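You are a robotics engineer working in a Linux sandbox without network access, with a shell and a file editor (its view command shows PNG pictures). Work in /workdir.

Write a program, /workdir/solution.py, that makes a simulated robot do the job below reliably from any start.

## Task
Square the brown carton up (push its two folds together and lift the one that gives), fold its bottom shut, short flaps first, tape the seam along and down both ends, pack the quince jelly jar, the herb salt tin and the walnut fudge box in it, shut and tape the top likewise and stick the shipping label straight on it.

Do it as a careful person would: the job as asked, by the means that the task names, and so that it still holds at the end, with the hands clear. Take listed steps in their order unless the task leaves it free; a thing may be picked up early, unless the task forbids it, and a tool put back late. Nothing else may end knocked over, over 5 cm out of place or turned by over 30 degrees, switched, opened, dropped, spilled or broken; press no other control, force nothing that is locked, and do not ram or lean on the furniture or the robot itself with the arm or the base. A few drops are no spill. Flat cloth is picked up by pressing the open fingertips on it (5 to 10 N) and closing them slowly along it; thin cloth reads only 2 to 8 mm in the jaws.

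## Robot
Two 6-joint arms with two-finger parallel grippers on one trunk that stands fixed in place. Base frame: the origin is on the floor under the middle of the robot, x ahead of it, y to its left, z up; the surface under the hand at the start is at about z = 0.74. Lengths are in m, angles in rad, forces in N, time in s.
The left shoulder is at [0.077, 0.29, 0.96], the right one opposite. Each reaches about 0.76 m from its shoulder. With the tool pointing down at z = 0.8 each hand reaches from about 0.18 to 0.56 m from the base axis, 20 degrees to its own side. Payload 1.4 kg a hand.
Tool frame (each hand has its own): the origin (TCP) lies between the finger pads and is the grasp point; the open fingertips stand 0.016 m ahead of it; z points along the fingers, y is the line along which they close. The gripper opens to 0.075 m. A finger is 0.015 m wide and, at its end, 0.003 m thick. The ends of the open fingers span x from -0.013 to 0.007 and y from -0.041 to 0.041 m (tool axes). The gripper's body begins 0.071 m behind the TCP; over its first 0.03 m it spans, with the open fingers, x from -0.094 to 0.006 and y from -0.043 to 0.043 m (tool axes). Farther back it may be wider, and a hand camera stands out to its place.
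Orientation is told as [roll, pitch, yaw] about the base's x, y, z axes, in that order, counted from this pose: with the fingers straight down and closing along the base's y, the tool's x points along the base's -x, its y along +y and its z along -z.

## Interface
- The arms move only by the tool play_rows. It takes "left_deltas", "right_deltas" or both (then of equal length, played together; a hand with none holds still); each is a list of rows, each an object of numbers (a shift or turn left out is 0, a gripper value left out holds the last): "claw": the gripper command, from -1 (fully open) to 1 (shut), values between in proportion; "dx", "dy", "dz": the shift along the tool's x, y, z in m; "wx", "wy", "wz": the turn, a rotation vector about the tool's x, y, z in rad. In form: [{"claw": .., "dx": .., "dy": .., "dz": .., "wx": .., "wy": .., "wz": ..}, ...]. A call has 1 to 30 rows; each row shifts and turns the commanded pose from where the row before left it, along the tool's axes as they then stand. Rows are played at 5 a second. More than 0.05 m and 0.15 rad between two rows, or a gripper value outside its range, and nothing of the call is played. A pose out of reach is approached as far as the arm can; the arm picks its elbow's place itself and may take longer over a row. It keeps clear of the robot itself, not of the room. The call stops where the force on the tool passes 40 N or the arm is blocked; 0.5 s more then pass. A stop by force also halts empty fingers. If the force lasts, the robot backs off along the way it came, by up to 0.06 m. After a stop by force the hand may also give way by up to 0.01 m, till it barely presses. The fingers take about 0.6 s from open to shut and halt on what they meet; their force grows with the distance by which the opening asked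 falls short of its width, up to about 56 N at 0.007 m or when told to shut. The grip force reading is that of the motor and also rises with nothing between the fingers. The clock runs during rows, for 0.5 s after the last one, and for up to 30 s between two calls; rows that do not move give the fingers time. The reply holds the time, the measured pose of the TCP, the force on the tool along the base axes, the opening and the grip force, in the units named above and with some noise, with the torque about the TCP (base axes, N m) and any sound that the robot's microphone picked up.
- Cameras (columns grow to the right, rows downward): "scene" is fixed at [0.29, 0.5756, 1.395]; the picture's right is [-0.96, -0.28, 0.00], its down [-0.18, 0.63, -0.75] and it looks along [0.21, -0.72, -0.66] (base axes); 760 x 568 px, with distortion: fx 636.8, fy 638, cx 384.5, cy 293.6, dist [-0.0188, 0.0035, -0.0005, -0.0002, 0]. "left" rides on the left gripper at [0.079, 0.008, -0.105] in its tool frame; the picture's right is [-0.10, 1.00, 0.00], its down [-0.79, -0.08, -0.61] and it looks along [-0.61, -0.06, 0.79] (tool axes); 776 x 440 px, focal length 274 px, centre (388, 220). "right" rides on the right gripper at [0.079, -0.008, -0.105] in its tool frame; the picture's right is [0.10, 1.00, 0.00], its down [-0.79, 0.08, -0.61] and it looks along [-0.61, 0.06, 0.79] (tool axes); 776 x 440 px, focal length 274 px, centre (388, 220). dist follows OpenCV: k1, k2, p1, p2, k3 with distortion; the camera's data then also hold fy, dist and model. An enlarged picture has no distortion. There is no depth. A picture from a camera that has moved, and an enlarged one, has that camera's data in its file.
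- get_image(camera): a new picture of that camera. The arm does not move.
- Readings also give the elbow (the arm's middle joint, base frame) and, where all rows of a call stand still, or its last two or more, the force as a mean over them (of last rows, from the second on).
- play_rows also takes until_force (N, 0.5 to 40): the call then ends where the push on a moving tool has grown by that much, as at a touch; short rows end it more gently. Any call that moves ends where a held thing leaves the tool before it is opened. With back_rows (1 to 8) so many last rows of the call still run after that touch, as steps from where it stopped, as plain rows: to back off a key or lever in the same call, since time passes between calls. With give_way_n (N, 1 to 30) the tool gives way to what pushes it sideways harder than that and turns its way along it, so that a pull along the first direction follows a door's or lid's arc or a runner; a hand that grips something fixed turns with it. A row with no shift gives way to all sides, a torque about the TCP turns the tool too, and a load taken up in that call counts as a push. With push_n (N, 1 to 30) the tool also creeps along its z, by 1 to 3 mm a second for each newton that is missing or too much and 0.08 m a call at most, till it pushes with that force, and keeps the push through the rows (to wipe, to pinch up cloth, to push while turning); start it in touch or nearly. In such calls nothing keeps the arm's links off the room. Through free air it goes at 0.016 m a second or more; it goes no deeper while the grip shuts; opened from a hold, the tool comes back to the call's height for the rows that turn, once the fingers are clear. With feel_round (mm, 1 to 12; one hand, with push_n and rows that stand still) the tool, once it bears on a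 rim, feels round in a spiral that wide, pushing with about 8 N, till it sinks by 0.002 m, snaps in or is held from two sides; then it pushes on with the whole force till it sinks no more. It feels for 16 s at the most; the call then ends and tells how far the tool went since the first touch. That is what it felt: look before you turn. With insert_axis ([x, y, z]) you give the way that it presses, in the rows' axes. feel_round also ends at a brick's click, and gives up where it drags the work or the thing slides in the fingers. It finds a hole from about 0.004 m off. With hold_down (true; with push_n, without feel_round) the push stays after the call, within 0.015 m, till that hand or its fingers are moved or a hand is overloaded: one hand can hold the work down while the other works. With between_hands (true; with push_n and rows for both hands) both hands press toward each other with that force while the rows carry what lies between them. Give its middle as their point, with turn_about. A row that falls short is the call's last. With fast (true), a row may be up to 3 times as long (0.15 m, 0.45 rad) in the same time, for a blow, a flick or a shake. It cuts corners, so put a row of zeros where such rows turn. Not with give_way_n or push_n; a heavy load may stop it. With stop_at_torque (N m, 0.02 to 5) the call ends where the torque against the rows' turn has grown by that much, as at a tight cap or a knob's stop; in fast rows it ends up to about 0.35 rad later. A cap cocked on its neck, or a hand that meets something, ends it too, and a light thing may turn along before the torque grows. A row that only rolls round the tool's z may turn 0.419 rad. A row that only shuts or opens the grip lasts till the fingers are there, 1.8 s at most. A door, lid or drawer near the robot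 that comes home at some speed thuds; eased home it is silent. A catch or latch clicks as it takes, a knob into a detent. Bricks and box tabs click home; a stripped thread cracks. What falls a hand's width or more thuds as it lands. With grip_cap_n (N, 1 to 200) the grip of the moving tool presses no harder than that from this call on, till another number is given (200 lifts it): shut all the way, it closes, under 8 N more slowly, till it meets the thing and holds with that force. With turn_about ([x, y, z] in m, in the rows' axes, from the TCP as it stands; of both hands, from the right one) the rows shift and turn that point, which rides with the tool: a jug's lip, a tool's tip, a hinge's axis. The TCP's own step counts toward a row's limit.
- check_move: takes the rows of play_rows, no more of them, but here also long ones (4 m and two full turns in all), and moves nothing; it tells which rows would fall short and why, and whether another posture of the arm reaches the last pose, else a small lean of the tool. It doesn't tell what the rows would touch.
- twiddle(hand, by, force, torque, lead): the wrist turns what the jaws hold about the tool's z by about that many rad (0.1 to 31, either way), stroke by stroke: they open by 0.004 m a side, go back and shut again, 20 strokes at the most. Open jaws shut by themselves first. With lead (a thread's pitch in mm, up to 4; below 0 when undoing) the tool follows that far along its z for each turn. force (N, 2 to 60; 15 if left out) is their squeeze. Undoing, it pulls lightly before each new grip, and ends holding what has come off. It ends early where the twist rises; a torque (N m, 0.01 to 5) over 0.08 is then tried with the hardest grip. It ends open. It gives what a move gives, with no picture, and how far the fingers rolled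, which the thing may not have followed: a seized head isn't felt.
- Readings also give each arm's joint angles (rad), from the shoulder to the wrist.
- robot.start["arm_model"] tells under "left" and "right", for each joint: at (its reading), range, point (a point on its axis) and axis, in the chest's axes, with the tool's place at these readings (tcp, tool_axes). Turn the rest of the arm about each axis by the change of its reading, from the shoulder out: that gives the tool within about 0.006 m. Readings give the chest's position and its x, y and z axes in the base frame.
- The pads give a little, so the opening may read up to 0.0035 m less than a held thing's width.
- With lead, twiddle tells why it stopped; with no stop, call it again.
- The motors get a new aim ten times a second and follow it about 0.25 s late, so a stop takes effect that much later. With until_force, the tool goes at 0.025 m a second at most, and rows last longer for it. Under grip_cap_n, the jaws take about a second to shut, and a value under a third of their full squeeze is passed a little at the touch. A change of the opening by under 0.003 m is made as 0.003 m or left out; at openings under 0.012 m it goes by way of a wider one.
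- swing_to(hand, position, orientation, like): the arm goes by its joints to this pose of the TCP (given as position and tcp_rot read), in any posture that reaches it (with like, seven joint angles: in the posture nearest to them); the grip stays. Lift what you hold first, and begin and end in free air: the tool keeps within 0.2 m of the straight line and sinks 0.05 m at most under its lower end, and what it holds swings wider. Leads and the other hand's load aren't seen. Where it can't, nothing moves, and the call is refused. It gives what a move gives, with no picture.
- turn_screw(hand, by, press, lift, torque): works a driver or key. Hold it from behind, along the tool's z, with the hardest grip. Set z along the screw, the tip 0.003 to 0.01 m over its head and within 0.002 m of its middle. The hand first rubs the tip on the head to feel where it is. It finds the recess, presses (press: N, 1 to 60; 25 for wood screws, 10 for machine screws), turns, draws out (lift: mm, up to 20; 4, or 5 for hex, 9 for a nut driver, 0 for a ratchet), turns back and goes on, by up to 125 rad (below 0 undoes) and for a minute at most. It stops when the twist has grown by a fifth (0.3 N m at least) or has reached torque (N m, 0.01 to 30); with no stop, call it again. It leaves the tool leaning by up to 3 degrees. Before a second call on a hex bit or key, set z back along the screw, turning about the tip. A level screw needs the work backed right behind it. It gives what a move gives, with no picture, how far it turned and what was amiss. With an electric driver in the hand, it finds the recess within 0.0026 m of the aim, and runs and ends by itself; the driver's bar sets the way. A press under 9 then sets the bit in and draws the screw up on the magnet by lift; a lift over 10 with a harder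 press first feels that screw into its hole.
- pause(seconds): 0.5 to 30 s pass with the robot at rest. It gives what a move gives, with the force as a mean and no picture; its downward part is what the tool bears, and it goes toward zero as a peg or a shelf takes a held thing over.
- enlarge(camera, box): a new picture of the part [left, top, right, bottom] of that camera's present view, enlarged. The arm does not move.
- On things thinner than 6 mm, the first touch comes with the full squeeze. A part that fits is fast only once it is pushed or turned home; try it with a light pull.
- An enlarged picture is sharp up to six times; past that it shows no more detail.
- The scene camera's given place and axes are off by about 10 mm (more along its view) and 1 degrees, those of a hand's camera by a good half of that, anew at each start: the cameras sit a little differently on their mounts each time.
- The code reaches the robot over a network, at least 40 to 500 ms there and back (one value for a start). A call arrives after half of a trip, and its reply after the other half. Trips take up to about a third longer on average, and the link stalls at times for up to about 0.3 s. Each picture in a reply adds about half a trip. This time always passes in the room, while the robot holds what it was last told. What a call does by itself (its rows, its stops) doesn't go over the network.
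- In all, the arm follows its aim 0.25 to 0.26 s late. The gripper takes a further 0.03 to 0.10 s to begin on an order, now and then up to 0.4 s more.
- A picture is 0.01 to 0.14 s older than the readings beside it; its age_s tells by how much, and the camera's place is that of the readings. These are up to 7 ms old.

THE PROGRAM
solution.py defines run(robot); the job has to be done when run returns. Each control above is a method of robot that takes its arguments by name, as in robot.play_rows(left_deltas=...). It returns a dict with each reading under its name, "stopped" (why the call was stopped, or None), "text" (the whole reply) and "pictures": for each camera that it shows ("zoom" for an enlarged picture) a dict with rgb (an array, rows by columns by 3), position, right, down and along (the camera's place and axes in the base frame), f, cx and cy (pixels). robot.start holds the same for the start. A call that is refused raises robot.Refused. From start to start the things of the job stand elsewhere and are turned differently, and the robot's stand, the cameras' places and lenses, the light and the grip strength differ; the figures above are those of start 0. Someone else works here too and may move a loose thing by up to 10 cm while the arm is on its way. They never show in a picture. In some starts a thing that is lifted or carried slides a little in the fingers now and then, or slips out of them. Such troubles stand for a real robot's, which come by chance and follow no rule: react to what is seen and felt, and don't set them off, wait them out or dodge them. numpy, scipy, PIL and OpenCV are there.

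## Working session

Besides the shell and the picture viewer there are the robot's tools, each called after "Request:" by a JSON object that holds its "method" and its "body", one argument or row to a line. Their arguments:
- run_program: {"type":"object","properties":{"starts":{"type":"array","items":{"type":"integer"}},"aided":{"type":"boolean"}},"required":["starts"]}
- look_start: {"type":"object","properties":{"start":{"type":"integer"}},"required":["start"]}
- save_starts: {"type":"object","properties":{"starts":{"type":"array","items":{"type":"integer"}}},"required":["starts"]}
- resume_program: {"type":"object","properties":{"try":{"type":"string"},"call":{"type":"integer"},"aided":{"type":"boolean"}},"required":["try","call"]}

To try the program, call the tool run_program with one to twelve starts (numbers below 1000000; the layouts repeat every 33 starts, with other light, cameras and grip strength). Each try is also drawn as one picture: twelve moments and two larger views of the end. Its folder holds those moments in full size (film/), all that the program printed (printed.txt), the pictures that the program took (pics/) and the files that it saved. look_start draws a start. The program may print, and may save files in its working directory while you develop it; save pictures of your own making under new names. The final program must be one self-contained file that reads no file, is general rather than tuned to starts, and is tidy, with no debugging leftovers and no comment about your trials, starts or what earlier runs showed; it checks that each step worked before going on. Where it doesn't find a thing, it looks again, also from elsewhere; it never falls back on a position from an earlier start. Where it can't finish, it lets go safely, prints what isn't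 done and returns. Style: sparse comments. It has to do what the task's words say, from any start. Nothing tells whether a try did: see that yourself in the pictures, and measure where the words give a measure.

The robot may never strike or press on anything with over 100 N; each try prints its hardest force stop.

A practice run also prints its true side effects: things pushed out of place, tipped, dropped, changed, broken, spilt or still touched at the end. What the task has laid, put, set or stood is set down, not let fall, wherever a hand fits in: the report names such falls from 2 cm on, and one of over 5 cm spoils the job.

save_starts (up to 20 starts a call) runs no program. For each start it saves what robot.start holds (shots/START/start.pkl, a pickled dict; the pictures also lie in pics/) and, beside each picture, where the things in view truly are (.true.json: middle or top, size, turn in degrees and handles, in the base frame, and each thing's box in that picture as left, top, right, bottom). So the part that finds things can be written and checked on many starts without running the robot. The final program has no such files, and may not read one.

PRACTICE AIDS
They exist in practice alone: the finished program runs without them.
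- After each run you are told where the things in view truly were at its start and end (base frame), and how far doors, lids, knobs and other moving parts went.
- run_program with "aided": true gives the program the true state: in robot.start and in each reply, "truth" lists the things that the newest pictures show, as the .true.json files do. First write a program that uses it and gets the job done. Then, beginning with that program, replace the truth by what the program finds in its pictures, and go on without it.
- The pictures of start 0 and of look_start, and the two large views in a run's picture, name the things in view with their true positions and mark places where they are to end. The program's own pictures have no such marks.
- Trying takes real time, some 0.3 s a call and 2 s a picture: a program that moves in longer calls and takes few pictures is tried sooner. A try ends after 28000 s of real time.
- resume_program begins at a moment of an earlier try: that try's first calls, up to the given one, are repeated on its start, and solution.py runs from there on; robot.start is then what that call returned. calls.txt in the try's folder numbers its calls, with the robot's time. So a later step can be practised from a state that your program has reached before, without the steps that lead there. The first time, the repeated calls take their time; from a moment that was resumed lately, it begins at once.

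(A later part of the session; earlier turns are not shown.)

```bash
cd /workdir; cat src/h_carton.py
```

```text
# ---------------------------------------------------------------- squaring up and moving the carton

SPOT = {False: (0.445, -0.185, rad(135)), True: (0.467, -0.19, rad(135))}
TURNED = (0.425, -0.18, rad(112))
PAD = np.array([.003, -OPEN / 2, .011])
EDGE = EY * (CREASE['front'] + FLAP)
SPLAY = rad(-18)
MOVABLE = ('carton', 'gun', *GOODS)


def beyond_tips(width):
    points = hand_points(width)
    return points[points[:, 2] < -0.01]


def touch_options(point, R, *turns):
    options, cost = variants(R, *turns)
    return pose(options, -options @ point), cost


def on_fold(angle, out=0.0, up=0.0):
    """Where a pad lies on the right wall, next to the fold that gives, in the carton's frame."""
    lean = rad(np.interp(angle, [2, 5, 18, 50, 100], [22, 23, 40, 40, 22]))
    W = Carton(np.eye(4), rad(angle)).wall('right')[0]
    point = apply(W, [np.interp(angle, [15, 50], [.1415, .1285]), -.072, -CARD]) + [out, 0, up]
    return pose(axes([-np.sin(lean), 0, -np.cos(lean)], -EY), point)


def on_strip(y, z):
    return shift([.022, y, z])


def plan_opening(rig, C):
    """How the left hand pins the lower flap and the right one lifts the fold, and the merit of that."""
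    solids = rig.solids(without=MOVABLE)
    pins, cost = touch_options(TIP, axes([.4, .62, -1], -EX), (EX, 7), ([0, .85, .53], 30), (EZ, 12))
    stages = [(C @ on_strip(*p), solids) for p in ((-.117, .004), (-.145, .03))]
    stages.append((stages[0][0], TRUNK, C[:3, :3] @ [0, 2, -8]))
    k, merit = best_of('left', pins, stages, beyond_tips(0), 0, cost, 0.012)
    solids.update(arm_solids('left', stages[0][0] @ pins[k], 0))
    pads, cost = touch_options(PAD, np.eye(3), (EY, 55), (EZ, 14), (EX, 7))
    stages = [(C @ on_fold(*p), solids) for p in ((2, .01, .035), (2, .01), (18,), (50,), (48, .02, .04), (103,))]
    j, other = best_of('right', pads, stages, beyond_tips(OPEN), 0, cost, 0.012)
    return pins[k], pads[j], min(merit, other)


def plan_slide(rig, C, D):
    """The two hands' poses against the flat carton's folds, in its frame, and their merit."""
    holds, merit = {}, 1
    for hand, x, ways in (('left', -.111, [axes([.35, 0, -1], -EX)]),
                          ('right', .256, [axes(-EZ, EX), axes([.5, 0, -1], -EY)])):
        options, cost = touch_options(TIP, ways, (EY, 15), (EX, 45), (EZ, 20))
        stages = [(T @ shift([x + SIDE[hand] * .008, 0, up]), rig.solids(without=MOVABLE, flat=Carton(T, FLAT).solids()))
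                  for T, up in ((C, .04), (C, 0), (D, 0))]
        k, own = best_of(hand, options, stages, beyond_tips(0), 0, cost, 0.015)
        holds[hand], merit = shift([x, 0, .002]) @ options[k], min(merit, own)
    return holds, merit


def flat_goal(rig):
    """The nearest place for the flat carton at which it can be opened and stood up."""
    C = rig.carton.frame
    x, y, turn = grid(np.arange(-2, 5) * .025, np.arange(-4, 2) * .03, rad([-20, -10, 0, 10, 20]))
    costs = np.hypot(np.hypot(x, y), turn * 0.25) * 3
    rim = shell([-.11, -.127, .005], [.255, .127, .005], .03)
    best = (0.1, None)
    for k in np.argsort(costs):
        D = shift([x[k], y[k], 0]) @ C @ shift(EX * .07) @ pose(rz(turn[k])) @ shift(-EX * .07)
        worth = 0.6 if costs[k] else 1
        if best[0] >= min(worth - costs[k], 0.35):
            break
        if costs[k] and (rig.on_table(apply(D, [[.022, -.14, 0], [.26, -.072, 0]])).min() < 0.005 or
                         rig.room(apply(D, rim), MOVABLE).min() < 0.02):
            continue
        merit = plan_opening(rig, D)[2]
        if merit > best[0]:
            merit = min(merit, plan_standing(rig, Carton(D, rad(45)))[0], plan_slide(rig, C, D)[1] if costs[k] else 1)
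        best = max(best, (min(merit, worth) - costs[k], D), key=lambda pair: pair[0])
    need(best[1] is not None, 'the flat carton lies out of reach')
    return best[1]


def slide_flat(rig, D):
    C = rig.carton.frame
    holds, merit = plan_slide(rig, C, D)
    need(merit > 0.1, 'the flat carton cannot be slid')

    def both(T, out=0.0, up=0.0):
        return {hand: T @ shift([SIDE[hand] * out, 0, up]) @ holds[hand] for hand in HANDS}

    def squeeze(T, force, down):
        return {hand: T[:3, :3] @ [-SIDE[hand] * force, 0, -down] for hand in HANDS}

    rig.travel(**both(C, .01, .04), jaws=dict.fromkeys(HANDS, 0))
    C = rig.confirm(0.015).frame
    rig.settle(*HANDS)
    rig.expect(Carton(D, FLAT))
    rig.move(**both(C, .01), step=.015, pushes=squeeze(C, 0, 1.5))
    rig.move(**both(C), step=.005, pushes=squeeze(C, 3.5, 1.5))
    rig.move(**both(D), step=.01, turn=.03, pushes=squeeze(D, 3.5, 1.5))
    rig.move(**both(D, .01), step=.01, pushes=squeeze(D, 0, 0))
    rig.move(**both(D, .01, .05))
    rig.review()


def feel_height(rig, hand, T, push):
    """Presses the fingertips down at T, and tells how high over the table they come to rest."""
    rig.move(**{hand: T}, step=0.005, pushes={hand: push})
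    rig.press(2, **{hand: push})
    return apply(rig[hand].now(), TIP)[2] - TABLE


def open_up(rig):
    """Pins the lower flap's bare strip, pushes the right fold toward the left one and lifts it till the walls give."""
    c = rig.carton
    pin, pad, merit = plan_opening(rig, c.frame)
    need(merit > 0.1, 'the flat carton lies out of reach')
    rig['right'].point = PAD
    rig.travel(left=c.frame @ on_strip(-.145, .035) @ pin, right=c.frame @ on_fold(2, .01, .035) @ pad,
               jaws={'left': 0, 'right': OPEN})
    C = rig.confirm(0.015).frame
    down = C[:3, :3] @ [0, 1, -4]
    table = feel_height(rig, 'left', C @ on_strip(-.143, 0) @ pin, down)
    for height in (.007, .0055, .0085, .007):
        rig.move(left=C @ on_strip(-.138, table + .013) @ pin, pushes={'left': 0 * EZ})
        rig.move(left=C @ on_strip(-.134, table + height) @ pin, step=.005)
        rig.settle('left', within=0.001)
        rig.move(left=C @ on_strip(-.118, table + height) @ pin, step=.005)
        found = feel_height(rig, 'left', C @ on_strip(-.118, table + CARD) @ pin, down) - table
        rig.debug(f'pin {table:.4f} {found:.4f}')
        if abs(found - CARD) < 0.0022:
            break
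    rig.press(left=2 * down)
    C = rig.confirm(0.025).frame
    rig.expect(Carton(C, rad(45)), Carton(C, FLAT), Carton(C, rad(22)))
    rig.move(right=C @ on_fold(2, .01, .015) @ pad, step=.01)
    rig.settle('right')
    rig.move(right=C @ on_fold(2, .008) @ pad, step=.01, pushes={'right': -EZ})
    rig.move(right=C @ on_fold(2) @ pad, step=.005, pushes={'right': C[:3, :3] @ [-3, -.4, -.3]})
    rig.debug('touch')
    rig.move(right=[C @ on_fold(t) @ pad for t in np.linspace(3, 20, 12)], step=.012, turn=.1)
    rig.debug('20')
    rig.move(right=[C @ on_fold(t) @ pad for t in np.linspace(22, 103, 48)], step=.02, turn=.1,
             pushes={'right': C[:3, :3] @ [-1.5, -.4, 0]})
    rig.debug('opened')
    rig.move(right=[C @ on_fold(*p) @ pad for p in (*((t, .004) for t in np.linspace(95, 48, 7)), (48, .02, .05))],
             step=.025, pushes={'right': 0 * EZ})
    rig.debug('eased')
    rig.press(left=0 * EZ)
    rig.move(left=C @ on_strip(-.155, .04) @ pin)
    rig.debug('unpinned')
    rig['right'].point = TIP
    rig.believe(rig.outcomes[0])
    rig.travel(left=REST['left'])
    rig.review()


def slanted(slant, side):
    """The tool's axes with the jaws astride a flap, coming in over its free edge at a slant."""
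    z = np.c_[np.sin(rad(slant)), -np.cos(rad(slant)), 0 * slant]
    y = side[:, None] * EZ
    return np.stack([np.cross(y, z), y, z], -1)


def pinches(slants, places, depth):
    """Ways to take a flap by its faces, in the flap's frame, with the slant and the place of each."""
    slant, place, side = grid(slants, places, (-1, 1))
    tips = np.c_[place, 0 * place + FLAP - depth, 0 * place]
    return pose(slanted(slant, side), tips) @ shift(-TIP), slant, place


def pinched(rig, *hands):
    need(min(rig[hand].width for hand in hands) > 0.0008, 'a flap is not between the fingers')


def tilted(E, degrees):
    """The carton's frame when it is tilted about the far edge of its lowest flap, which lies at E."""
    return E @ pose(rx(-rad(degrees))) @ shift(-EDGE)


def astride(F, degrees, aside):
    """A flap's frame, tipped outward about its free edge and shifted to its outer side."""
    return F @ shift(EY * FLAP) @ pose(rx(-rad(degrees))) @ shift([0, -FLAP, -aside])


def rising(c, lift):
    """The states of the half-open carton on its way from lying to standing at the work spot."""
    goal = standing(*SPOT[False], c.angle)
    first, last = c.frame @ shift(EDGE), goal.frame @ shift(EDGE) @ pose(rx(np.pi / 2))
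    way = [(0, 34, 0), (.05, 38, .6), (.25, 45, 1), (.5, 52, 1), (.75, 62, 1), (1, 72, .5), (1, 72, 0), (1, 90, 0)]
    return [c.but(tilted(raised(between(first, last, t), up * lift), tilt), flaps={BACK: SPLAY if up else SPLAY / 2})
            for t, tilt, up in way]


def before_flap(c, pitch):
    return shift(EZ * .015 - c.frame[:3, 1] * .035) @ astride(c.flap(*BACK), pitch, .022)


def plan_standing(rig, c):
    """The merit of the right hand's best hold on the upper long flap, that hold, its pitch, and the carton's way."""
    holds, slant, place = pinches(range(-56, 57, 8), (-.06, -.03, 0, .03, .06), 0.035)
    around, best = rig.solids(without=MOVABLE), (-9, None, None, None)
    for lift, pitch in zip(*grid((.03, .06, .09), (40, 52))):
        way, extra = rising(c, lift), lift + 0.005 * pitch - 0.23
        stages = [(T, {**around, **s.solids([BACK])})
                  for T, s in ((before_flap(c, pitch), c), *((s.flap(*BACK), s) for s in way))]
        k, merit = best_of('right', holds, stages, hand_points(.02), 0, abs(place) * 2 + abs(slant) * .002, 0.012)
        merit = min(merit, rig.room(np.vstack([s.points() for s in way]), MOVABLE).min() / 0.025)
        best = max(best, (merit - extra, holds[k], pitch, way), key=lambda plan: plan[0])
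        if merit > 0.7:
            break
    return best


def stand_up(rig):
    """The right hand takes the half-open carton by its upper long flap and stands it bottom up."""
    c = rig.carton
    merit, H, pitch, way = plan_standing(rig, c)
    need(merit > 0, 'the right hand finds no way to stand the carton up')
    A = astride(c.flap(*BACK), pitch, .022) @ H
    rig.travel(right=before_flap(c, pitch) @ H, jaws={'right': OPEN})
    rig.confirm()
    rig.expect(way[-1], c)
    rig.move(right=A, step=.015)
    skews = np.linspace(pitch, 0, 7)
    widths = 0.035 * np.sin(rad(skews)) + 0.004
    path = [astride(c.but(tilted(c.frame @ shift(EDGE), .7 * (pitch - skew))).flap(*BACK, -rad(.3 * (pitch - skew))),
                    skew, (width - 0.004) / 2) @ H for skew, width in zip(skews, widths)]
    rig.play({'right': [between(A, path[0], .5), path[0], path[0], *path, path[-1], path[-1]]},
             {'right': [widths[0] + .004] * 3 + [*widths[1:-1], 0]})
    pinched(rig, 'right')
    poses = [s.flap(*BACK) @ H for s in way]
    for part in (poses[1:6], poses[6:]):
        rig.move(right=part, step=.022)
    rig.debug('stood')
    rig.grip('right', 0.05, 3)
    rig.move(right=raised(poses[-1], 0.012) @ shift(-EZ * 0.06))
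    rig.review()


def square_up(rig, most=152):
    """Both hands take a long flap and push the two sharp folds together, past square, so that it stays square."""
    c, flaps = rig.carton, {'right': BACK, 'left': FRONT}
    holds, slant, place = pinches(range(-48, 49, 8), (-.06, -.03, 0, .03, .06), 0.035)

    def sheared(angle, up=0.006):
        s = standing(*SPOT[False], rad(angle))
        return s.but(raised(s.frame, up), flaps=dict.fromkeys(flaps.values(), SPLAY))

    states = [c.but(raised(c.frame, 0.006), flaps=dict.fromkeys(flaps.values(), SPLAY)), sheared(95), sheared(most)]
    H = {}
    for hand, flap in flaps.items():
        stages = [(s.flap(*flap) @ shift(EY * out), {**rig.solids(carton=s.solids([flap])),
                                                     **(arm_solids('right', s.flap(*BACK) @ H['right'], .02) if H else {})})
                  for s, out in ((states[0], .04), *((s, 0) for s in states))]
        H[hand] = holds[select(hand, 'square the carton', holds, stages, hand_points(.02),
                               abs(place) * 2 + abs(slant) * .002)]

    def both(states):
        return {hand: [s.flap(*flap) @ H[hand] for s in states] for hand, flap in flaps.items()}

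    A = {hand: astride(c.flap(*flap), np.degrees(c.flaps.get(flap, 0) - SPLAY), 0) @ H[hand] for hand, flap in flaps.items()}
    rig.travel(**{hand: T @ shift(-EZ * .055) for hand, T in A.items()}, jaws=dict.fromkeys(HANDS, .06))
    rig.confirm(0.012)
    rig.expect(standing(*SPOT[False], rad(88)).folded(-6, -6))
    rig.move(**A, step=.02)
    rig.together(both([states[0].but(c.frame)]), jaws=dict.fromkeys(HANDS, 0))
    rig.press(2, left=0 * EZ)
    pinched(rig, *HANDS)
    rig.together(both([states[0], *map(sheared, np.linspace(np.degrees(c.angle) + 10, most, 11))]), .02)
    rig.debug('sheared')
    rig.together(both([*map(sheared, np.linspace(most, 88, 6)), sheared(88, 0)]), .02)
    rig.play({hand: [rig[hand].aim] * 3 for hand in HANDS}, dict.fromkeys(HANDS, .05))
    rig.move(**{hand: raised(rig[hand].aim, .012) @ shift(-EZ * .075) for hand in HANDS})
    rig.review()


def turn_over(rig):
    """Two fingertips lift the carton by its ends and roll it toward its heavy, shut side."""
    c, lid = rig.carton, rig.carton.lid()
    first = lid[2, 2] > 0.5
    pivot = apply(lid, [0, 0, -.075])
    start, end = planar(*pivot[:2], heading(lid[:3, 0]), pivot[2]), planar(*TURNED, .818)
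    top = .888 if first else .856
    way = [(0, pivot[2], 0, 0), (.15, (pivot[2] + top) / 2 + .005, 10, 10), (.5, top, 36, 36), (1, top - .015, 65, 65),
           (1, end[2, 3], 65, 90)]
    frames = [between(start, end, t) for t, *_ in way]
    frames = [raised(P, z - P[2, 3]) for P, (_, z, *_) in zip(frames, way)]
    H = {}
    for hand in HANDS:
        inward = EX * SIDE[hand]
        F = shift(-inward * (LONG / 2 + CARD))
        stages = [(start @ shift(-inward * .02) @ F, rig.solids())]
        for P, (*_, turn, roll) in zip(frames, way):
            T = P @ pose(rx(rad(turn))) @ F
            body = c.but(P @ pose(rx(rad(roll))) @ inv(start) @ c.frame).solids()
            stages += [(T, rig.solids(carton=body)), (T, TRUNK, P[:3, :3] @ inward * 7)]
        hold, merit = choose(hand, stages, lambda R: 0.3 * np.abs(np.arccos(R[..., 2] @ inward) - rad(55)))
        need(merit > 0.1, f'the {hand} hand finds no way to turn the carton over')
        H[hand] = F @ hold

    def both(P, turn, out=0.0):
        return {hand: P @ pose(rx(rad(turn)), -EX * SIDE[hand] * out) @ H[hand] for hand in HANDS}

    def squeeze(P, force, up=0.0):
        return {hand: P[:3, 0] * SIDE[hand] * force + EZ * up for hand in HANDS}

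    rig.travel(**both(start, 0, .02), jaws=dict.fromkeys(HANDS, 0))
    rig.confirm()
    on_side, shut = (c.but(end @ pose(rx(rad(roll))) @ inv(start) @ c.frame) for roll in (90 * first, 0))
    rig.expect(standing(*TURNED, upright=True), on_side.resting(), shut.resting())
    rig.move(**both(start, 0, .004), step=.01)
    rig.settle(*HANDS)
    rig.move(**both(start, 0), step=.005, pushes=squeeze(start, 7))
    for P, (*_, turn, roll) in zip(frames[1:], way[1:]):
        rig.together(both(P, turn), .015, .09, pushes=squeeze(P, 7, .6 * (roll < 90)))
        rig.debug(f'turn {roll}')
    rig.press(**squeeze(end, 0))
    rig.move(**both(end, 65, .03), step=.012)
    rig.things['carton'] = {**rig.outcomes[0].solids(), 'side': box(end, [-.11, -.11, -.1], [.11, .11, .075])}
    rig.travel(**REST)
    rig.review()


def at_spot(c):
    x, y, yaw = SPOT[c.upright()]
    off = c.middle()[:2] - [x, y]
    return off[0] > -0.012 and np.hypot(*off) < 0.025 and abs(wrap(heading(c.frame[:3, 0]) - yaw)) < rad(6)


def shift_carton(rig):
    """The right hand slides the open carton to the work spot by an upright flap."""
    c = rig.carton
    goal = c.but(standing(*SPOT[c.upright()], c.angle, c.upright()).frame)
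    holds, slant, place = pinches(range(-48, 49, 8), (-.04, -.02, 0, .02, .04), .03)
    rig.travel(left=REST['left'])
    stages = [(raised(s.flap(*BACK), up), rig.solids('right', carton=s.solids([BACK])))
              for s in (c, goal) for up in (0, .04)]
    H = holds[select('right', 'slide the carton', holds, stages, hand_points(.04), abs(slant) * .003 + abs(place) * 3)]
    A, B = c.flap(*BACK) @ H, goal.flap(*BACK) @ H
    rig.travel(right=raised(A, 0.045), jaws={'right': 0.05})
    rig.confirm(0.012)
    rig.expect(goal)
    rig.move(right=A, step=0.02)
    rig.settle('right')
    rig.grip('right', [.03, .015, .005, 0], 5)
    pinched(rig, 'right')
    rig.move(right=[raised(between(A, B, t), 0.003) for t in (.2, .8)] + [B], step=0.015, turn=0.07)
    rig.settle('right')
    rig.grip('right', 0.04, 4)
    rig.move(right=raised(B, 0.045))
    rig.review()
```

View /workdir/runs/076_start7/film.png

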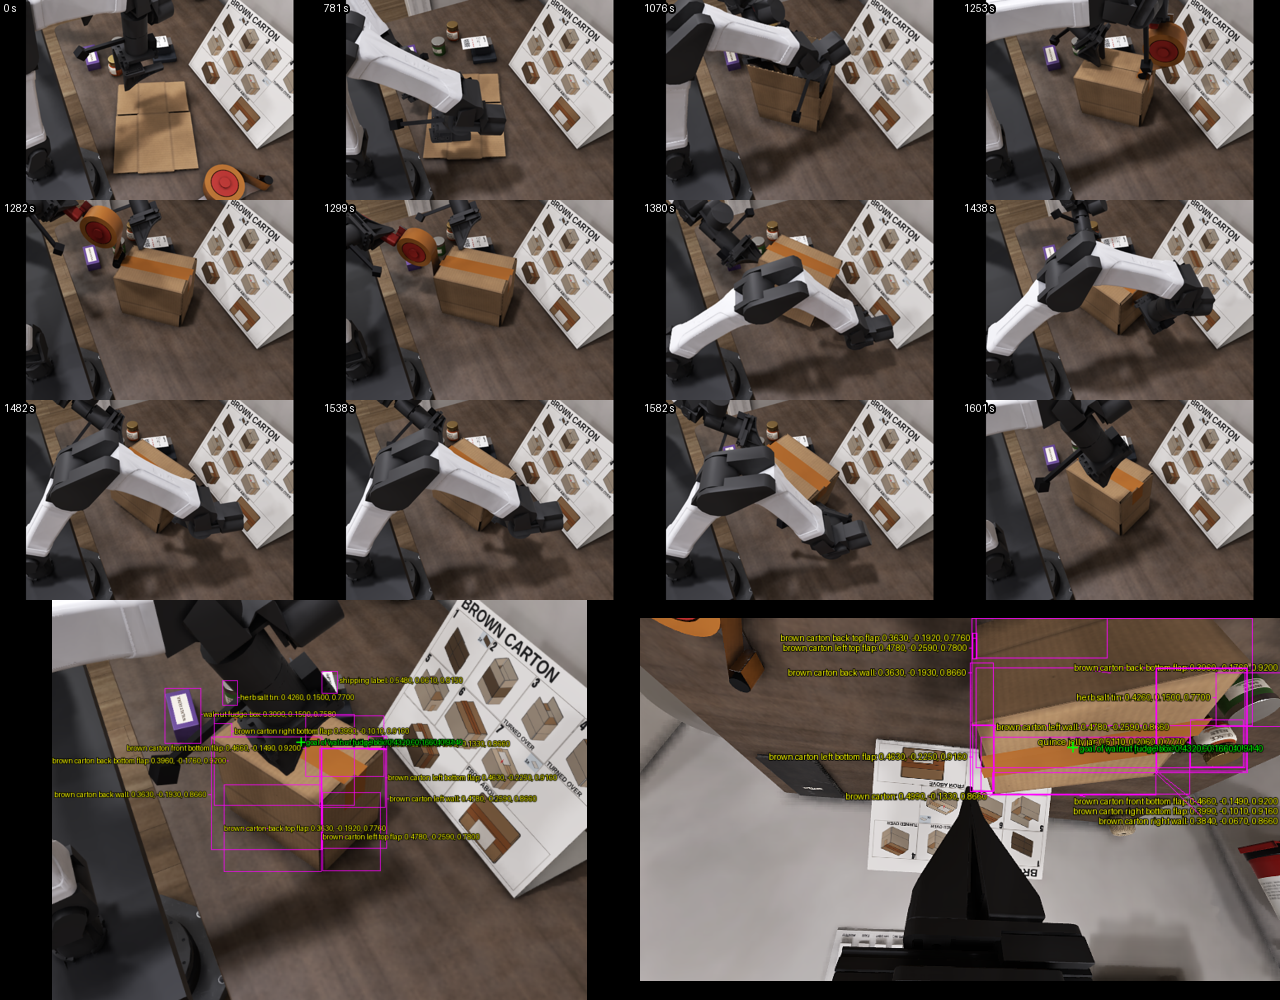

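```bash
cd /workdir; cut -c1-230 runs/076_start7/printed.txt | sed -n 150,215p; cat dev/lab.py
```

```text
  TEXT 709 heard: rip
   710 [-120.5  -24.    84.     5.5    0.8] at [-124    2  -27] w 21.7 F [-5.  0. -8.] true [-122   -1  -22] slip [-0.  3.  0.] tilt 92 lid [ 0 -1  0]
  TEXT 711 heard: rip
   712 [-120.5   -8.    84.     5.5    0.8] at [-124    2   -6] w 21.7 F [-2.  3. -7.] true [-122   -2   -5] slip [-1.  3.  0.] tilt 92 lid [ 0 -1  0]
   714 [-120.5   -8.    84.     1.5    0.5] at [-121    3   -7] w 21.7 F [ 2.  2. -6.] true [-121    0   -3] slip [-1.  3.  1.] tilt 92 lid [ 0 -1  0]
   716 [-118.5    6.    84.     1.5    0.3] at [-115    2    5] w 21.7 F [ 4.  4. -7.] true [-114   -1    9] slip [-1.  3.  1.] tilt 92 lid [ 0 -1  0]
  TEXT 717 heard: rip
   718 [-110.     9.    83.     1.5   -0.5] at [-99  -2   9] w 21.7 F [-4. -3. -0.] true [-95  -6  13] slip [-1.  3.  0.] tilt 93 lid [ 0 -1  0]
  TEXT 719 heard: rip
   720 [-110.     8.4   82.     2.7   -5. ] at [-88   0  11] w 21.7 F [-3. -2.  5.] true [-83  -2  13] slip [-0.  2. -0.] tilt 92 lid [ 0 -1  0]
   722 [-110.     9.    82.     1.    -0.5] at [-86   2   8] w 21.7 F [ 0.  1. -4.] true [-86  -1  12] slip [-0.  3.  1.] tilt 92 lid [ 0 -1  0]
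   724 [-97.  13.  80.   1.   0.] at [-77   5   9] w 21.7 F [-4. -3.  0.] true [-76   2  12] slip [-0.  3.  1.] tilt 92 lid [ 0 -1  0]
   726 [-97.   12.   80.    0.5  -6. ] at [-80   4  11] w 21.7 F [-3. -1.  5.] true [-77   1  12] slip [-0.  2.  0.] tilt 92 lid [0 0 0]
  TEXT 727 heard: rip
   728 [-60.   12.   68.    0.5  -6. ] at [-57   6  11] w 21.7 F [-2. -2.  5.] true [-53   4  12] slip [-0.  3.  0.] tilt 92 lid [0 0 0]
  SHORT 730 move hold_aside left hand out of reach, approached as far as the arm can
  TEXT 730 left hand out of reach, approached as far as the arm can: row 3 (row 3: the arm would meet the other arm; short by 0.003 m and 0.0 rad)
  TEXT 734 heard: rip
   735 [ 0.  12.  56.   0.5 -6. ] at [ 3  3 11] w 21.7 F [-0. -2.  5.] true [ 5  2 12] slip [-0.  2.  1.] tilt 92 lid [0 0 0]
  TEXT 736 heard: rip
   737 [50.  12.  48.   0.5 -6. ] at [52  1 13] w 21.7 F [-1. -0.  5.] true [52 -1 13] slip [-0.  2.  1.] tilt 91 lid [0 0 0]
  TEXT 738 heard: rip
   739 [98.  12.  43.   0.5 -6. ] at [96  5 12] w 21.7 F [-2.  2.  0.] true [99  3 11] slip [-0.  2. -0.] tilt 91 lid [0 0 0]
   741 [100.   12.   42.    0.5  -2. ] at [100   6  12] w 21.7 F [-1. -0.  2.] true [102   2  12] slip [-1.  3.  0.] tilt 91 lid [0 0 0]
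   743 [110.    8.4  42.    0.   -1.5] at [114   6   3] w 21.7 F [-0.  1. -3.] true [119   1   1] slip [-0.  3. -0.] tilt 91 lid [0 0 0]
   745 [110.    8.4  42.   -1.8  -5. ] at [118  13 -12] w 21.7 F [ 1.  0. -3.] true [121  11 -15] slip [-0.  2.  0.] tilt 89 lid [0 0 0]
   747 [111.   9.  41.   0.  -1.] at [118  12  -9] w 21.7 F [-0.  0. -3.] true [120   6  -7] slip [-1.  3.  1.] tilt 89 lid [0 0 0]
   749 [121.5   3.   39.    0.   -0.3] at [125  10  -6] w 21.7 F [-0. -0. -2.] true [125   7  -3] slip [-0.  2.  1.] tilt 90 lid [0 0 0]
   751 [120.5  -9.   36.   -1.   -0.3] at [120  13 -18] w 21.7 F [-0.  0. -1.] true [122   9 -15] slip [-0.  2.  0.] tilt 90 lid [0 0 0]
  TEXT 752 heard: rip
   753 [120.5  -9.   36.   -5.5  -0.5] at [119  11 -15] w 21.7 F [ 5. -1. -2.] true [121   8 -15] slip [-0.  3.  0.] tilt 90 lid [0 0 0]
  TEXT 754 heard: rip
   755 [120.5 -26.   31.   -5.5  -0.8] at [119  14 -36] w 21.7 F [ 4. -0. -2.] true [122  11 -36] slip [-0.  2.  0.] tilt 90 lid [0 0 0]
  TEXT 756 heard: rip
   757 [120.5 -42.   30.   -5.5  -0.8] at [119  12 -50] w 21.7 F [ 3. -1. -2.] true [123  10 -52] slip [-0.  2. -0.] tilt 89 lid [0 0 0]
   759 [120.5 -56.   30.   -5.5  -0.8] at [119  13 -63] w 21.7 F [ 4. -0. -0.] true [122   9 -62] slip [-1.  3.  0.] tilt 90 lid [0 0 0]
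   761 [120.5 -56.   38.   -4.5  -0.3] at [111  13 -52] w 21.7 F [ 4.  0. -8.] true [121   6 -54] slip [-0.  3. -1.] tilt 91 lid [-6 -6  0]
   763 [120.5 -56.   44.   -4.5  -0.3] at [111  14 -53] w 21.7 F [ 4.  1. -6.] true [121   7 -54] slip [-0.  3. -1.] tilt 91 lid [-6 -6  0]
  TEXT 764 heard: snap
   765 [120.5 -56.   50.   -4.5  -0.3] at [110  14 -55] w 21.7 F [ 5.  1. -6.] true [122   7 -54] slip [-0.  3. -1.] tilt 91 lid [-6 -6  0]
   767 [120.5 -56.   50.    0.    0. ] at [114  12 -56] w 21.7 F [ 0. -1. -7.] true [129   1 -57] slip [-1.  4. -1.] tilt 91 lid [-6 -6  0]
   769 [145.5 -56.   50.    0.    0. ] at [146   9 -62] w 21.7 F [-3.  3. -7.] true [155   0 -61] slip [-0.  2.  0.] tilt 91 lid [-6 -6  0]
[779 1335s] put_down gun at [ 349 -666] moved [-3 -5] err [-4.9  2.5] 0.6 tilt 0 1
[781 1335s] taped [ 466 -171  866] yaw=140 up=-1.00 wall=87.3  | err=[-2.4 -2.   0.5] rot=[-0.   0.  -0.3] wall+0.8  sl:0.69/2.2 
  tape sl 1.0
  tape slr 1.0
  tape slrl 1.0
MARK s4 call 791
  low r turn_over: m=0.42 z=[ 0.33  0.93 -0.16]
[794 1370s] turn_over? [ 466 -172  866] yaw=140 up=-1.00 wall=87.3 bb=90 fb=90 lb=90 rb=90 | err=[-1.  -2.2  0.1] rot=[-0.   0.  -0.3] wall+0.8  sl:0.80/2.1 
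[800 1380s] (turn 10) [ 463 -176  896] yaw=132 up=-0.96 wall=87.3 bb=90 fb=90 lb=90 rb=90 l:[103   1 -70] e=[-3  0 33] r:[-111    4  -73] e=[ -4   7 -17]
[802 1383s] (turn 36) [ 422 -189  883] yaw=120 up=-0.98 wall=87.3 bb=90 fb=90 lb=90 rb=90 l:[102 -26 -39] e=[ -4 -11  31] r:[-114  -26  -40] e=[ -8   9 -10]
[804 1386s] (turn 65) [ 397 -188  871] yaw=114 up=-1.00 wall=87.3 bb=90 fb=90 lb=90 rb=90 l:[102 -33 -38] e=[-3 -1 18] r:[-114  -24  -45] e=[-2  2  3]
[806 1389s] (turn 90) [ 394 -187  866] yaw=114 up=-1.00 wall=87.3 bb=90 fb=90 lb=90 rb=90 l:[101 -31 -79] e=[-1  3 24] r:[-114  -19 -101] e=[0 9 2]
[812 1399s] turn_over [ 394 -187  866] yaw=113 up=-1.00 wall=87.3 bb=90 fb=90 lb=90 rb=90 | err=[-2.6 -0.8  0.2] rot=[-0.  -0.   0.2] wall+0.0  slr:0.70/1.9 
[819 1423s] turn_over? [ 394 -187  866] yaw=113 up=-1.00 wall=87.3 bb=90 fb=90 lb=90 rb=90 | err=[-1.  -0.4  0.2] rot=[ 0.   0.  -0.5] wall+0.0  slr:0.47/2.3 slrr:0.57/1.9 
[825 1431s] (turn 10) [ 404 -185  882] yaw=115 up=-0.99 wall=87.3 bb=90 fb=90 lb=90 rb=90 l:[104   6 -70] e=[-4  2 12] r:[-111   17  -51] e=[-4  7 -2]
[827 1434s] (turn 36) [ 414 -179  879] yaw=115 up=-0.99 wall=87.3 bb=90 fb=90 lb=90 rb=90 l:[103   6 -39] e=[-3  2 22] r:[-112   18  -30] e=[-3  5  0]
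[829 1438s] (turn 65) [ 431 -175  873] yaw=113 up=-1.00 wall=87.3 bb=90 fb=90 lb=90 rb=90 l:[102   7 -39] e=[-3  2 22] r:[-113   14  -47] e=[-2  4  0]
[831 1440s] (turn 90) [ 429 -175  866] yaw=114 up=-1.00 wall=87.3 bb=90 fb=90 lb=90 rb=90 l:[103   7 -75] e=[-3  4 29] r:[-112   19 -105] e=[-1 10 -2]
[837 1449s] turn_over [ 430 -175  866] yaw=114 up=-1.00 wall=87.3 bb=90 fb=90 lb=90 rb=90 | err=[-2.5 -1.3  0.1] rot=[-0. -0. -0.] wall-0.1  slr:0.69/1.7 
[844 1470s] turn_over? [ 429 -175  866] yaw=114 up=-1.00 wall=87.3 bb=90 fb=90 lb=90 rb=90 | err=[ 0.4 -0.1  0.1] rot=[-0.   0.  -1.1] wall+0.2  slr:0.48/2.2 slrr:0.51/1.9 
[850 1479s] (turn 10) [ 440 -175  884] yaw=113 up=-0.98 wall=87.3 bb=90 fb=90 lb=90 rb=90 l:[103   5 -45] e=[-5 -9 44] r:[-112   20  -50] e=[-7  8 -5]
[852 1482s] (turn 36) [ 433 -177  880] yaw=114 up=-0.99 wall=87.3 bb=90 fb=90 lb=90 rb=90 l:[103   0 -30] e=[-7 -4 32] r:[-113   16  -34] e=[-8  7 -3]
[854 1485s] (turn 65) [ 431 -177  870] yaw=116 up=-1.00 wall=87.3 bb=90 fb=90 lb=90 rb=90 l:[103   1 -33] e=[-5  2 23] r:[-113   18  -47] e=[-5  3  1]
[856 1488s] (turn 90) [ 430 -175  866] yaw=114 up=-1.00 wall=87.3 bb=90 fb=90 lb=90 rb=90 l:[104   8 -82] e=[-2  6 21] r:[-112   21 -105] e=[-1 11 -2]
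"""Development harness: loads src/*.py, adds truth-based looking, marks and prints."""
import os, sys, glob, pickle, time
for _f in sorted(glob.glob('/workdir/src/[a-z]_*.py')): exec(compile(open(_f).read(), _f, 'exec'))
np.set_printoptions(precision=3, suppress=True, linewidth=220)
DRY = bool(os.environ.get('DRY')); deg = np.degrees
def mm(v): return np.round(np.asarray(v)*1000).astype(int)
def true_carton(things):
    """Carton from one picture's truth."""
    t = {x['name'].replace('brown carton ', ''): x for x in things}
    w = [v['now'] if 'back' not in k else 180-v['now'] for k, v in t.items() if k.endswith('wall')]
    if not w: return None
    c = Carton(np.eye(4), rad(w[0])); P = []; Q = []; A = []; B = []
    for k, v in t.items():
        s = k.split()
        if k == 'brown carton': P.append(EZ*CARD/2); Q.append(v['centre'])
        elif s[-1] == 'wall':
            W, L = c.wall(s[0]); P.append(apply(W, [L/2, 0, -CARD/2])); Q.append(v['centre']); A.append(-EY); B.append(v['axis'])
        elif s[-1] == 'flap':
            F = c.flap(s[0], s[1], 0); P.append(F[:3, 3]); Q.append(v['pivot']); A.append(F[:3, 0]); B.append(v['axis']); c.flaps[s[0], s[1]] = rad(v['now'])
    P, Q = np.array(P), np.array(Q); R = Rotation.align_vectors(np.r_[Q-Q.mean(0), np.array(B)*.07], np.r_[P-P.mean(0), np.array(A)*.07])[0].as_matrix()
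    c.frame = pose(R, Q.mean(0)-R@P.mean(0)); return c
def describe(c):
    R = c.frame[:3, :3]
    return (f"mid={mm(c.middle())} x={R[:,0].round(2)} y={R[:,1].round(2)} wall={deg(c.angle):.1f} " +
            ' '.join(f'{k[0][0]}{k[1][0]}={deg(a):.0f}' for k, a in sorted(c.flaps.items(), key=lambda a: a[0][::-1]) if abs(a) > .03))
def why(hand, H, stages, P, grace=0.):
    for F, S, *f in stages:
        q, m = ik(hand, F@H); q = leaning(hand, q, f[0]) if f else q; d = {k: clearance(hand, q[None], P, {k: v}, grace)[0] for k, v in S.items()}; k = min(d, key=d.get)
        print(f'     p={mm((F@H)[:3,3])} z={(F@H)[:3,2].round(2)} q={q.round(2)} m={m:.2f} {k} {d[k]*1000:.0f}')
def canon(c, packed=None):
    """True carton relabelled so that its upper end is 'bottom' and x points to the left."""
    if abs(c.frame[2,1])<.7: return c
    M=c.middle(); R=c.frame[:3,:3]; fl=dict(c.flaps); ang=c.angle; sw={'front':'back','back':'front','left':'right','right':'left','top':'bottom','bottom':'top'}
    if R[2,1]>0: R=R@rx(np.pi); ang=np.pi-ang; fl={(sw[n] if n in('front','back') else n,sw[e]):a for (n,e),a in fl.items()}
    if R[1,0]<0: R=R@ry(np.pi); fl={(sw[n],e):a for (n,e),a in fl.items()}
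    n=Carton(pose(R),ang,fl); return n.but(shift(M-n.middle())@n.frame)

NAMES={'box':'walnut fudge box','jar':'quince jelly jar','tin':'herb salt tin','gun':'red tape gun','label':'shipping label'}
OPT=dict(cheat=True,debug=True,quiet=False,roller=1)
def _getstate(v): return {k:x for k,x in v.__dict__.items() if k!='colour'}
def _setstate(v,d):
    v.__dict__.update(d); red,green,blue=np.log(cv2.GaussianBlur(v.rgb.astype(np.float32),(0,0),.6)+4).transpose(2,0,1)
    v.colour=np.dstack([red-green,green-blue,(red+green+blue)/3]); v.colour[~v.free]=np.nan
View.__getstate__=_getstate; View.__setstate__=_setstate
def caller(k=2): return sys._getframe(k).f_code.co_name
def cdiff(c,t):
    d=logr(c.frame[:3,:3]@t.frame[:3,:3].T); fl=[f'{k[0][0]}{k[1][0]}{deg(c.flaps.get(k,0)-a):+.0f}' for k,a in t.flaps.items() if abs(c.flaps.get(k,0)-a)>.1]
    e=(c.middle()-t.middle())*1000; bad=np.linalg.norm(e)>6 or np.linalg.norm(d)>.06 or abs(c.angle-t.angle)>.08
    return f"err={e.round(1)} rot={deg(d).round(1)} wall{deg(c.angle-t.angle):+.1f} {' '.join(fl)}",bad
class Lab(Job):
    def __init__(s, robot):
        s.n=0; s.t=0; s.truth={}; s.tc=None; s.M=np.eye(4); s.fits=[]; s.take(robot.start); Job.__init__(s,robot)
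    def take(s,r):
        if r.get('truth') and not DRY:
            for t in r['truth']: s.truth[t['name']]=t
            s.tc=true_carton(r['truth']) or s.tc
    def true(s): return canon(s.tc.but(s.M@s.tc.frame))
    def true_place(s,name):
        t=s.truth[NAMES[name]]; return s.M@planar(*t['centre'][:2],rad(t['yaw']+90*(name=='label')))
    def call(s,name,**k):
        r=Job.call(s,name,**k); s.n+=1; s.take(r)
        if any('out of reach' in k for k in r): print('  SHORT',s.n,caller(4),caller(5),[k for k in r if 'out of reach' in k][0][:150])
        if 'left_position' in r:
            s.r=r; s.t=r['time']; extra=[l for l in r['text'].split('\n') if l.strip() and not l.startswith(('time','left_','right_','chest','left joints','right joints'))]
            if extra: print('  TEXT',s.n,' / '.join(extra)[:200])
        return r
    def play(s,paths,jaws=None,pushes=None,**o):
        if DRY:
            out={}
            for h,p in paths.items():
                q=ik(h,np.array(p[::2]+p[-1:]))[0]; P=np.vstack([hand_points(np.ravel((jaws or {}).get(h,s[h].jaws))[-1]),s[h].load])
                for k,v in s.solids(None if len(paths)==2 else h,['carton']).items():
                    if k not in('table','load') and (d:=clearance(h,q,P,{k:v}).min())<.003 and not (k.split()[0] in NAMES and k.split()[0]==getattr(s,'cur',0)): out[h[0]+':'+k]=int(d*1000)
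            if len(paths)==2:
                d=min(clearance('right',ik('right',paths['right'][min(i,len(paths['right'])-1)])[0][None],s['right'].points(),arm_solids('left',paths['left'][min(i,len(paths['left'])-1)],s['left'].jaws))[0] for i in range(0,max(map(len,paths.values())),2))
                if d<.005: out['arms']=int(d*1000)
            f=sys._getframe(1)
            while f.f_code.co_name in('move','press','grip','settle','together','play'): f=f.f_back
            if out: print('  CLOSE',f.f_code.co_name,f.f_lineno,out)
        Job.play(s,paths,jaws,pushes,**o)
        if DRY:
            for h,w in (jaws or {}).items():
                if np.ravel(w)[-1]==0:
                    f=sys._getframe(1); W=.002
                    while f:
                        if f.f_code.co_name=='pick_up': W=GRIPS[f.f_locals['name']][0]
                        f=f.f_back
                    s[h].width=s.robot.w[h]=W
    def survey(s):
        if not DRY:
            Job.survey(s); print('  found',*[f"{k} {mm((s.places[k]-s.true_place(k))[:2,3])}" for k in NAMES if NAMES[k] in s.truth],'table',mm(s.table[:2,3]),deg(heading(s.table[:3,0])).round(),s.width,len(s.things['others'])); return
        L=pickle.load(open('/workdir/dev/layouts.pkl','rb'))[s.robot.n]; s.believe(Carton(L['carton'],FLAT)); s.table,s.width,s.things['others']=L['table']
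        for k in NAMES: s.note(k,L[k])
        for h in HANDS: s.robot.T[h]=s[h].read=s[h].aim=ASIDE[h]; s[h].sync()
    def debug_cal(s,x,a,b):
        t=s.truth['brown carton']; s.M=planar(*x[30:])@inv(planar(*t['centre'][:2],rad(t['yaw'])))
        print(f'  cal {np.median(abs(a)):.2f} {np.median(abs(b)):.2f}',deg(x[:6]).round(1),deg(x[12:18]).round(1),'trunk',mm(x[24:30]),'flat',mm(x[30:32]),deg(x[32]).round())
    def see(s,name,hand,**k):
        s.cur=name
        if DRY:
            if k: s.visit(hand,s.places[name][:3,3]+EZ*.04,[.4,0,-1],.22)
            return s.places[name]
        s.truth.pop(NAMES[name],None); before=s.places[name]; s.seen=[]
        try: G=Job.see(s,name,hand,**k)
        finally: pickle.dump((s.seen,name,before,s.true_place(name) if NAMES[name] in s.truth else None),open(f'see_{s.n:03}.pkl','wb'))
        if NAMES[name] in s.truth:
            T=s.true_place(name); print(f'[{s.n} {s.t:.0f}s] {caller()} {name} at',mm(G[:2,3]),'moved',mm((G-before)[:2,3]),'err',((G-T)[:2,3]*1000).round(1),deg(wrap(heading(G[:3,0])-heading(T[:3,0]),SYMMETRY[name] or 1e-9)).round(1),'tilt',s.truth[NAMES[name]].get('tilt'),len(s.seen))
        return G
    def view(s,*a,**k):
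        if DRY: return None
        v=Job.view(s,*a,**k); s.seen=getattr(s,'seen',[])[-7:]+[v]; return v
    def debug_fit(s,views,guesses,radius,c,share,error):
        s.fits.append(f"{''.join(v.camera[0] for v in views)}:{share:.2f}/{error*1000:.1f}"); s.last=(views,guesses,radius)
    def see_carton(s,*guesses,**k):
        if DRY: s.believe(guesses[0]); return s.carton
        who=caller(3) if caller() in('review','confirm') else caller(); who+='?'*(caller()=='confirm')
        s.fits=[]
        try: c=Job.see_carton(s,*guesses,**k)
        except Failed:
            if not OPT['cheat']: raise
            c=guesses[0]
        finally: pickle.dump((*s.last,s.true()),open(f'fit_{s.n:03}.pkl','wb'))
        t=s.true(); text,bad=cdiff(c,t); print(f'[{s.n} {s.t:.0f}s]',who,describe(t),'|',text,*s.fits,'BAD'*int(bad))
        if bad and OPT['cheat']:
            g=min(guesses,key=lambda g:gap(g.frame,t.frame)[1]+abs(g.angle-t.angle)); s.believe(g.but(t.frame,t.angle if g.angle!=FLAT else None,{k:a for k,a in t.flaps.items() if g.flaps.get(k)!=np.pi/2}))
        return s.carton
    def debug(s,tag):
        if tag.startswith('HITCH'): print(f'[{s.n} {s.t:.0f}s]',tag); assert not DRY,tag
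        if DRY or not OPT['debug']: return
        s.call('get_image',camera='scene'); c=s.true(); F=c.lid() if abs(c.frame[2,1])>.7 else c.frame
        print(f'[{s.n} {s.t:.0f}s] ({tag})',describe(c),*[f"{h[0]}:{mm(apply(inv(F)@s[h].now(),s[h].point))} e={mm(F[:3,:3].T@(apply(s[h].now(),s[h].point)-apply(s[h].aim,s[h].point)))}" for h in HANDS])
    def debug_roller(s,lid,H,place,along,up):
        if DRY or not OPT['roller']: return
        R=s['right']; G=R.now()@inv(H); r=s.r; t=''
        if OPT['roller']>1:
            s.truth.pop(NAMES['gun'],None); s.call('get_image',camera='scene'); g=s.truth.get(NAMES['gun'])
            if g:
                L=s.true().lid(); c,h=apply(s.M,g['centre']),apply(s.M,g['handles'][0]); Q=Rotation.align_vectors([h-c,G[:3,2]],[[-.094,-.017,0],EZ],[np.inf,1])[0].as_matrix()
                t=f"true {mm(apply(inv(L),c+Q@(ROLLER-[0,0,.029])))} slip {deg(logr(G[:3,:3].T@Q)).round(0)} tilt {g['tilt']} lid {mm((inv(lid)@L)[:3,3])}"
        print(f"   {s.n} {np.array([*place,along,up])} at {mm(apply(inv(lid)@G,ROLLER))} w {R.width*1000:.1f} F {(lid[:3,:3].T@r['right_force']).round(0)}",t)
    def debug_tape(s,views,F,lengths):
        print('  tape',''.join(v.camera[0] for v in views),tape_cover(views,F,lengths)); pickle.dump((views,F,lengths,s.true()),open(f'tape_{s.n:03}_{len(lengths)}_{lengths[0]*1000:.0f}.pkl','wb'))
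    def debug_label(s,views,L,x,share,errors):
        t=s.truth.get(NAMES['label']); print('  label',''.join(v.camera[0] for v in views),(x*[1000,1000,57,1000,57,57]).round(1),f'{share:.2f}',(errors[:3]*[1000,1000,57]).round(1),'true',mm(apply(s.M,t['centre'])-L[:3,3]),deg(wrap(rad(t['yaw']+90)+heading(s.M[:3,0])-heading(L[:3,0]),np.pi)).round(1),t['tilt'])
        pickle.dump((views,L),open(f'label_{s.n:03}.pkl','wb'))
    def mark(s,name):
        if not DRY: pickle.dump({k:v for k,v in s.__dict__.items() if k not in('robot','seen','last','r')},open(f'mark_{name}.pkl','wb')); print('MARK',name,'call',s.n)
def describe(c):
    R=c.frame[:3,:3]
    return (f"{mm(c.middle())} yaw={deg(heading(R[:,0])):.0f} up={R[2,1]:.2f} wall={deg(c.angle):.1f} "+' '.join(f'{k[0][0]}{k[1][0]}={deg(a):.0f}' for k,a in sorted(c.flaps.items(),key=lambda a:a[0][::-1]) if abs(a)>.05 and not(k[1]=='top' and abs(a-1.57)<.1)))
_best_of=best_of
def best_of(hand,options,*a,**k):
    i,m=_best_of(hand,options,*a,**k); f=sys._getframe(1)
    if (f.f_code.co_name=='select' or (f.f_code.co_name=='choose' and f.f_locals['spread'] is None)) and m<(.45 if OPT['quiet'] else .7):
        T=a[0][0][0]@(options[i] if np.ndim(options)==3 else options[0,i]); print(f"  low {hand[0]} {f.f_locals.get('what',caller(3))}: m={m:.2f} z={T[:3,2].round(2)}")
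        if m<.2 and np.ndim(options)==3 and not OPT['quiet']: why(hand,options[i],a[0],a[1])
    return i,m
if DRY: feel_height=(lambda f: lambda rig,hand,T,push: f(rig,hand,T,push)*0+apply(T,TIP)[2]-TABLE)(feel_height)
def start(robot,steps,mark=None):
    if mark:
        g=Lab.__new__(Lab); g.__dict__.update(pickle.load(open(f'/workdir/runs/{mark}.pkl','rb'))); g.robot=robot
        if DRY: robot.T={h:g[h].command for h in HANDS}; robot.w={h:g[h].width for h in HANDS}
    else: g=Lab(robot)
    for k in steps:
        try:
            g.expect()
            if callable(k): k(g)
            else: STEPS[k][1](g); g.mark(f's{k}')
        except Failed as e:
            print('FAILED',k,e)
            if DRY and not OPT['quiet']: raise
            break
    return g
if DRY:
    taped=lambda rig: [rig.travel(**{h:view_pose(rig,h,apply(rig.carton.lid(),[w*.1085,0,-.025]),-w*rig.carton.lid()[:3,0]-.7*EZ,.26)}) or rig.travel(**{h:b}) for h,w,b in (('right',-1,rig['right'].aim),('left',1,rig['left'].aim))]
    see_label=lambda rig,L,loose:(np.eye(4),1)
    _now=Arm.now; Arm.now=lambda s: s.aim if hasattr(s,'aim') else _now(s)
```

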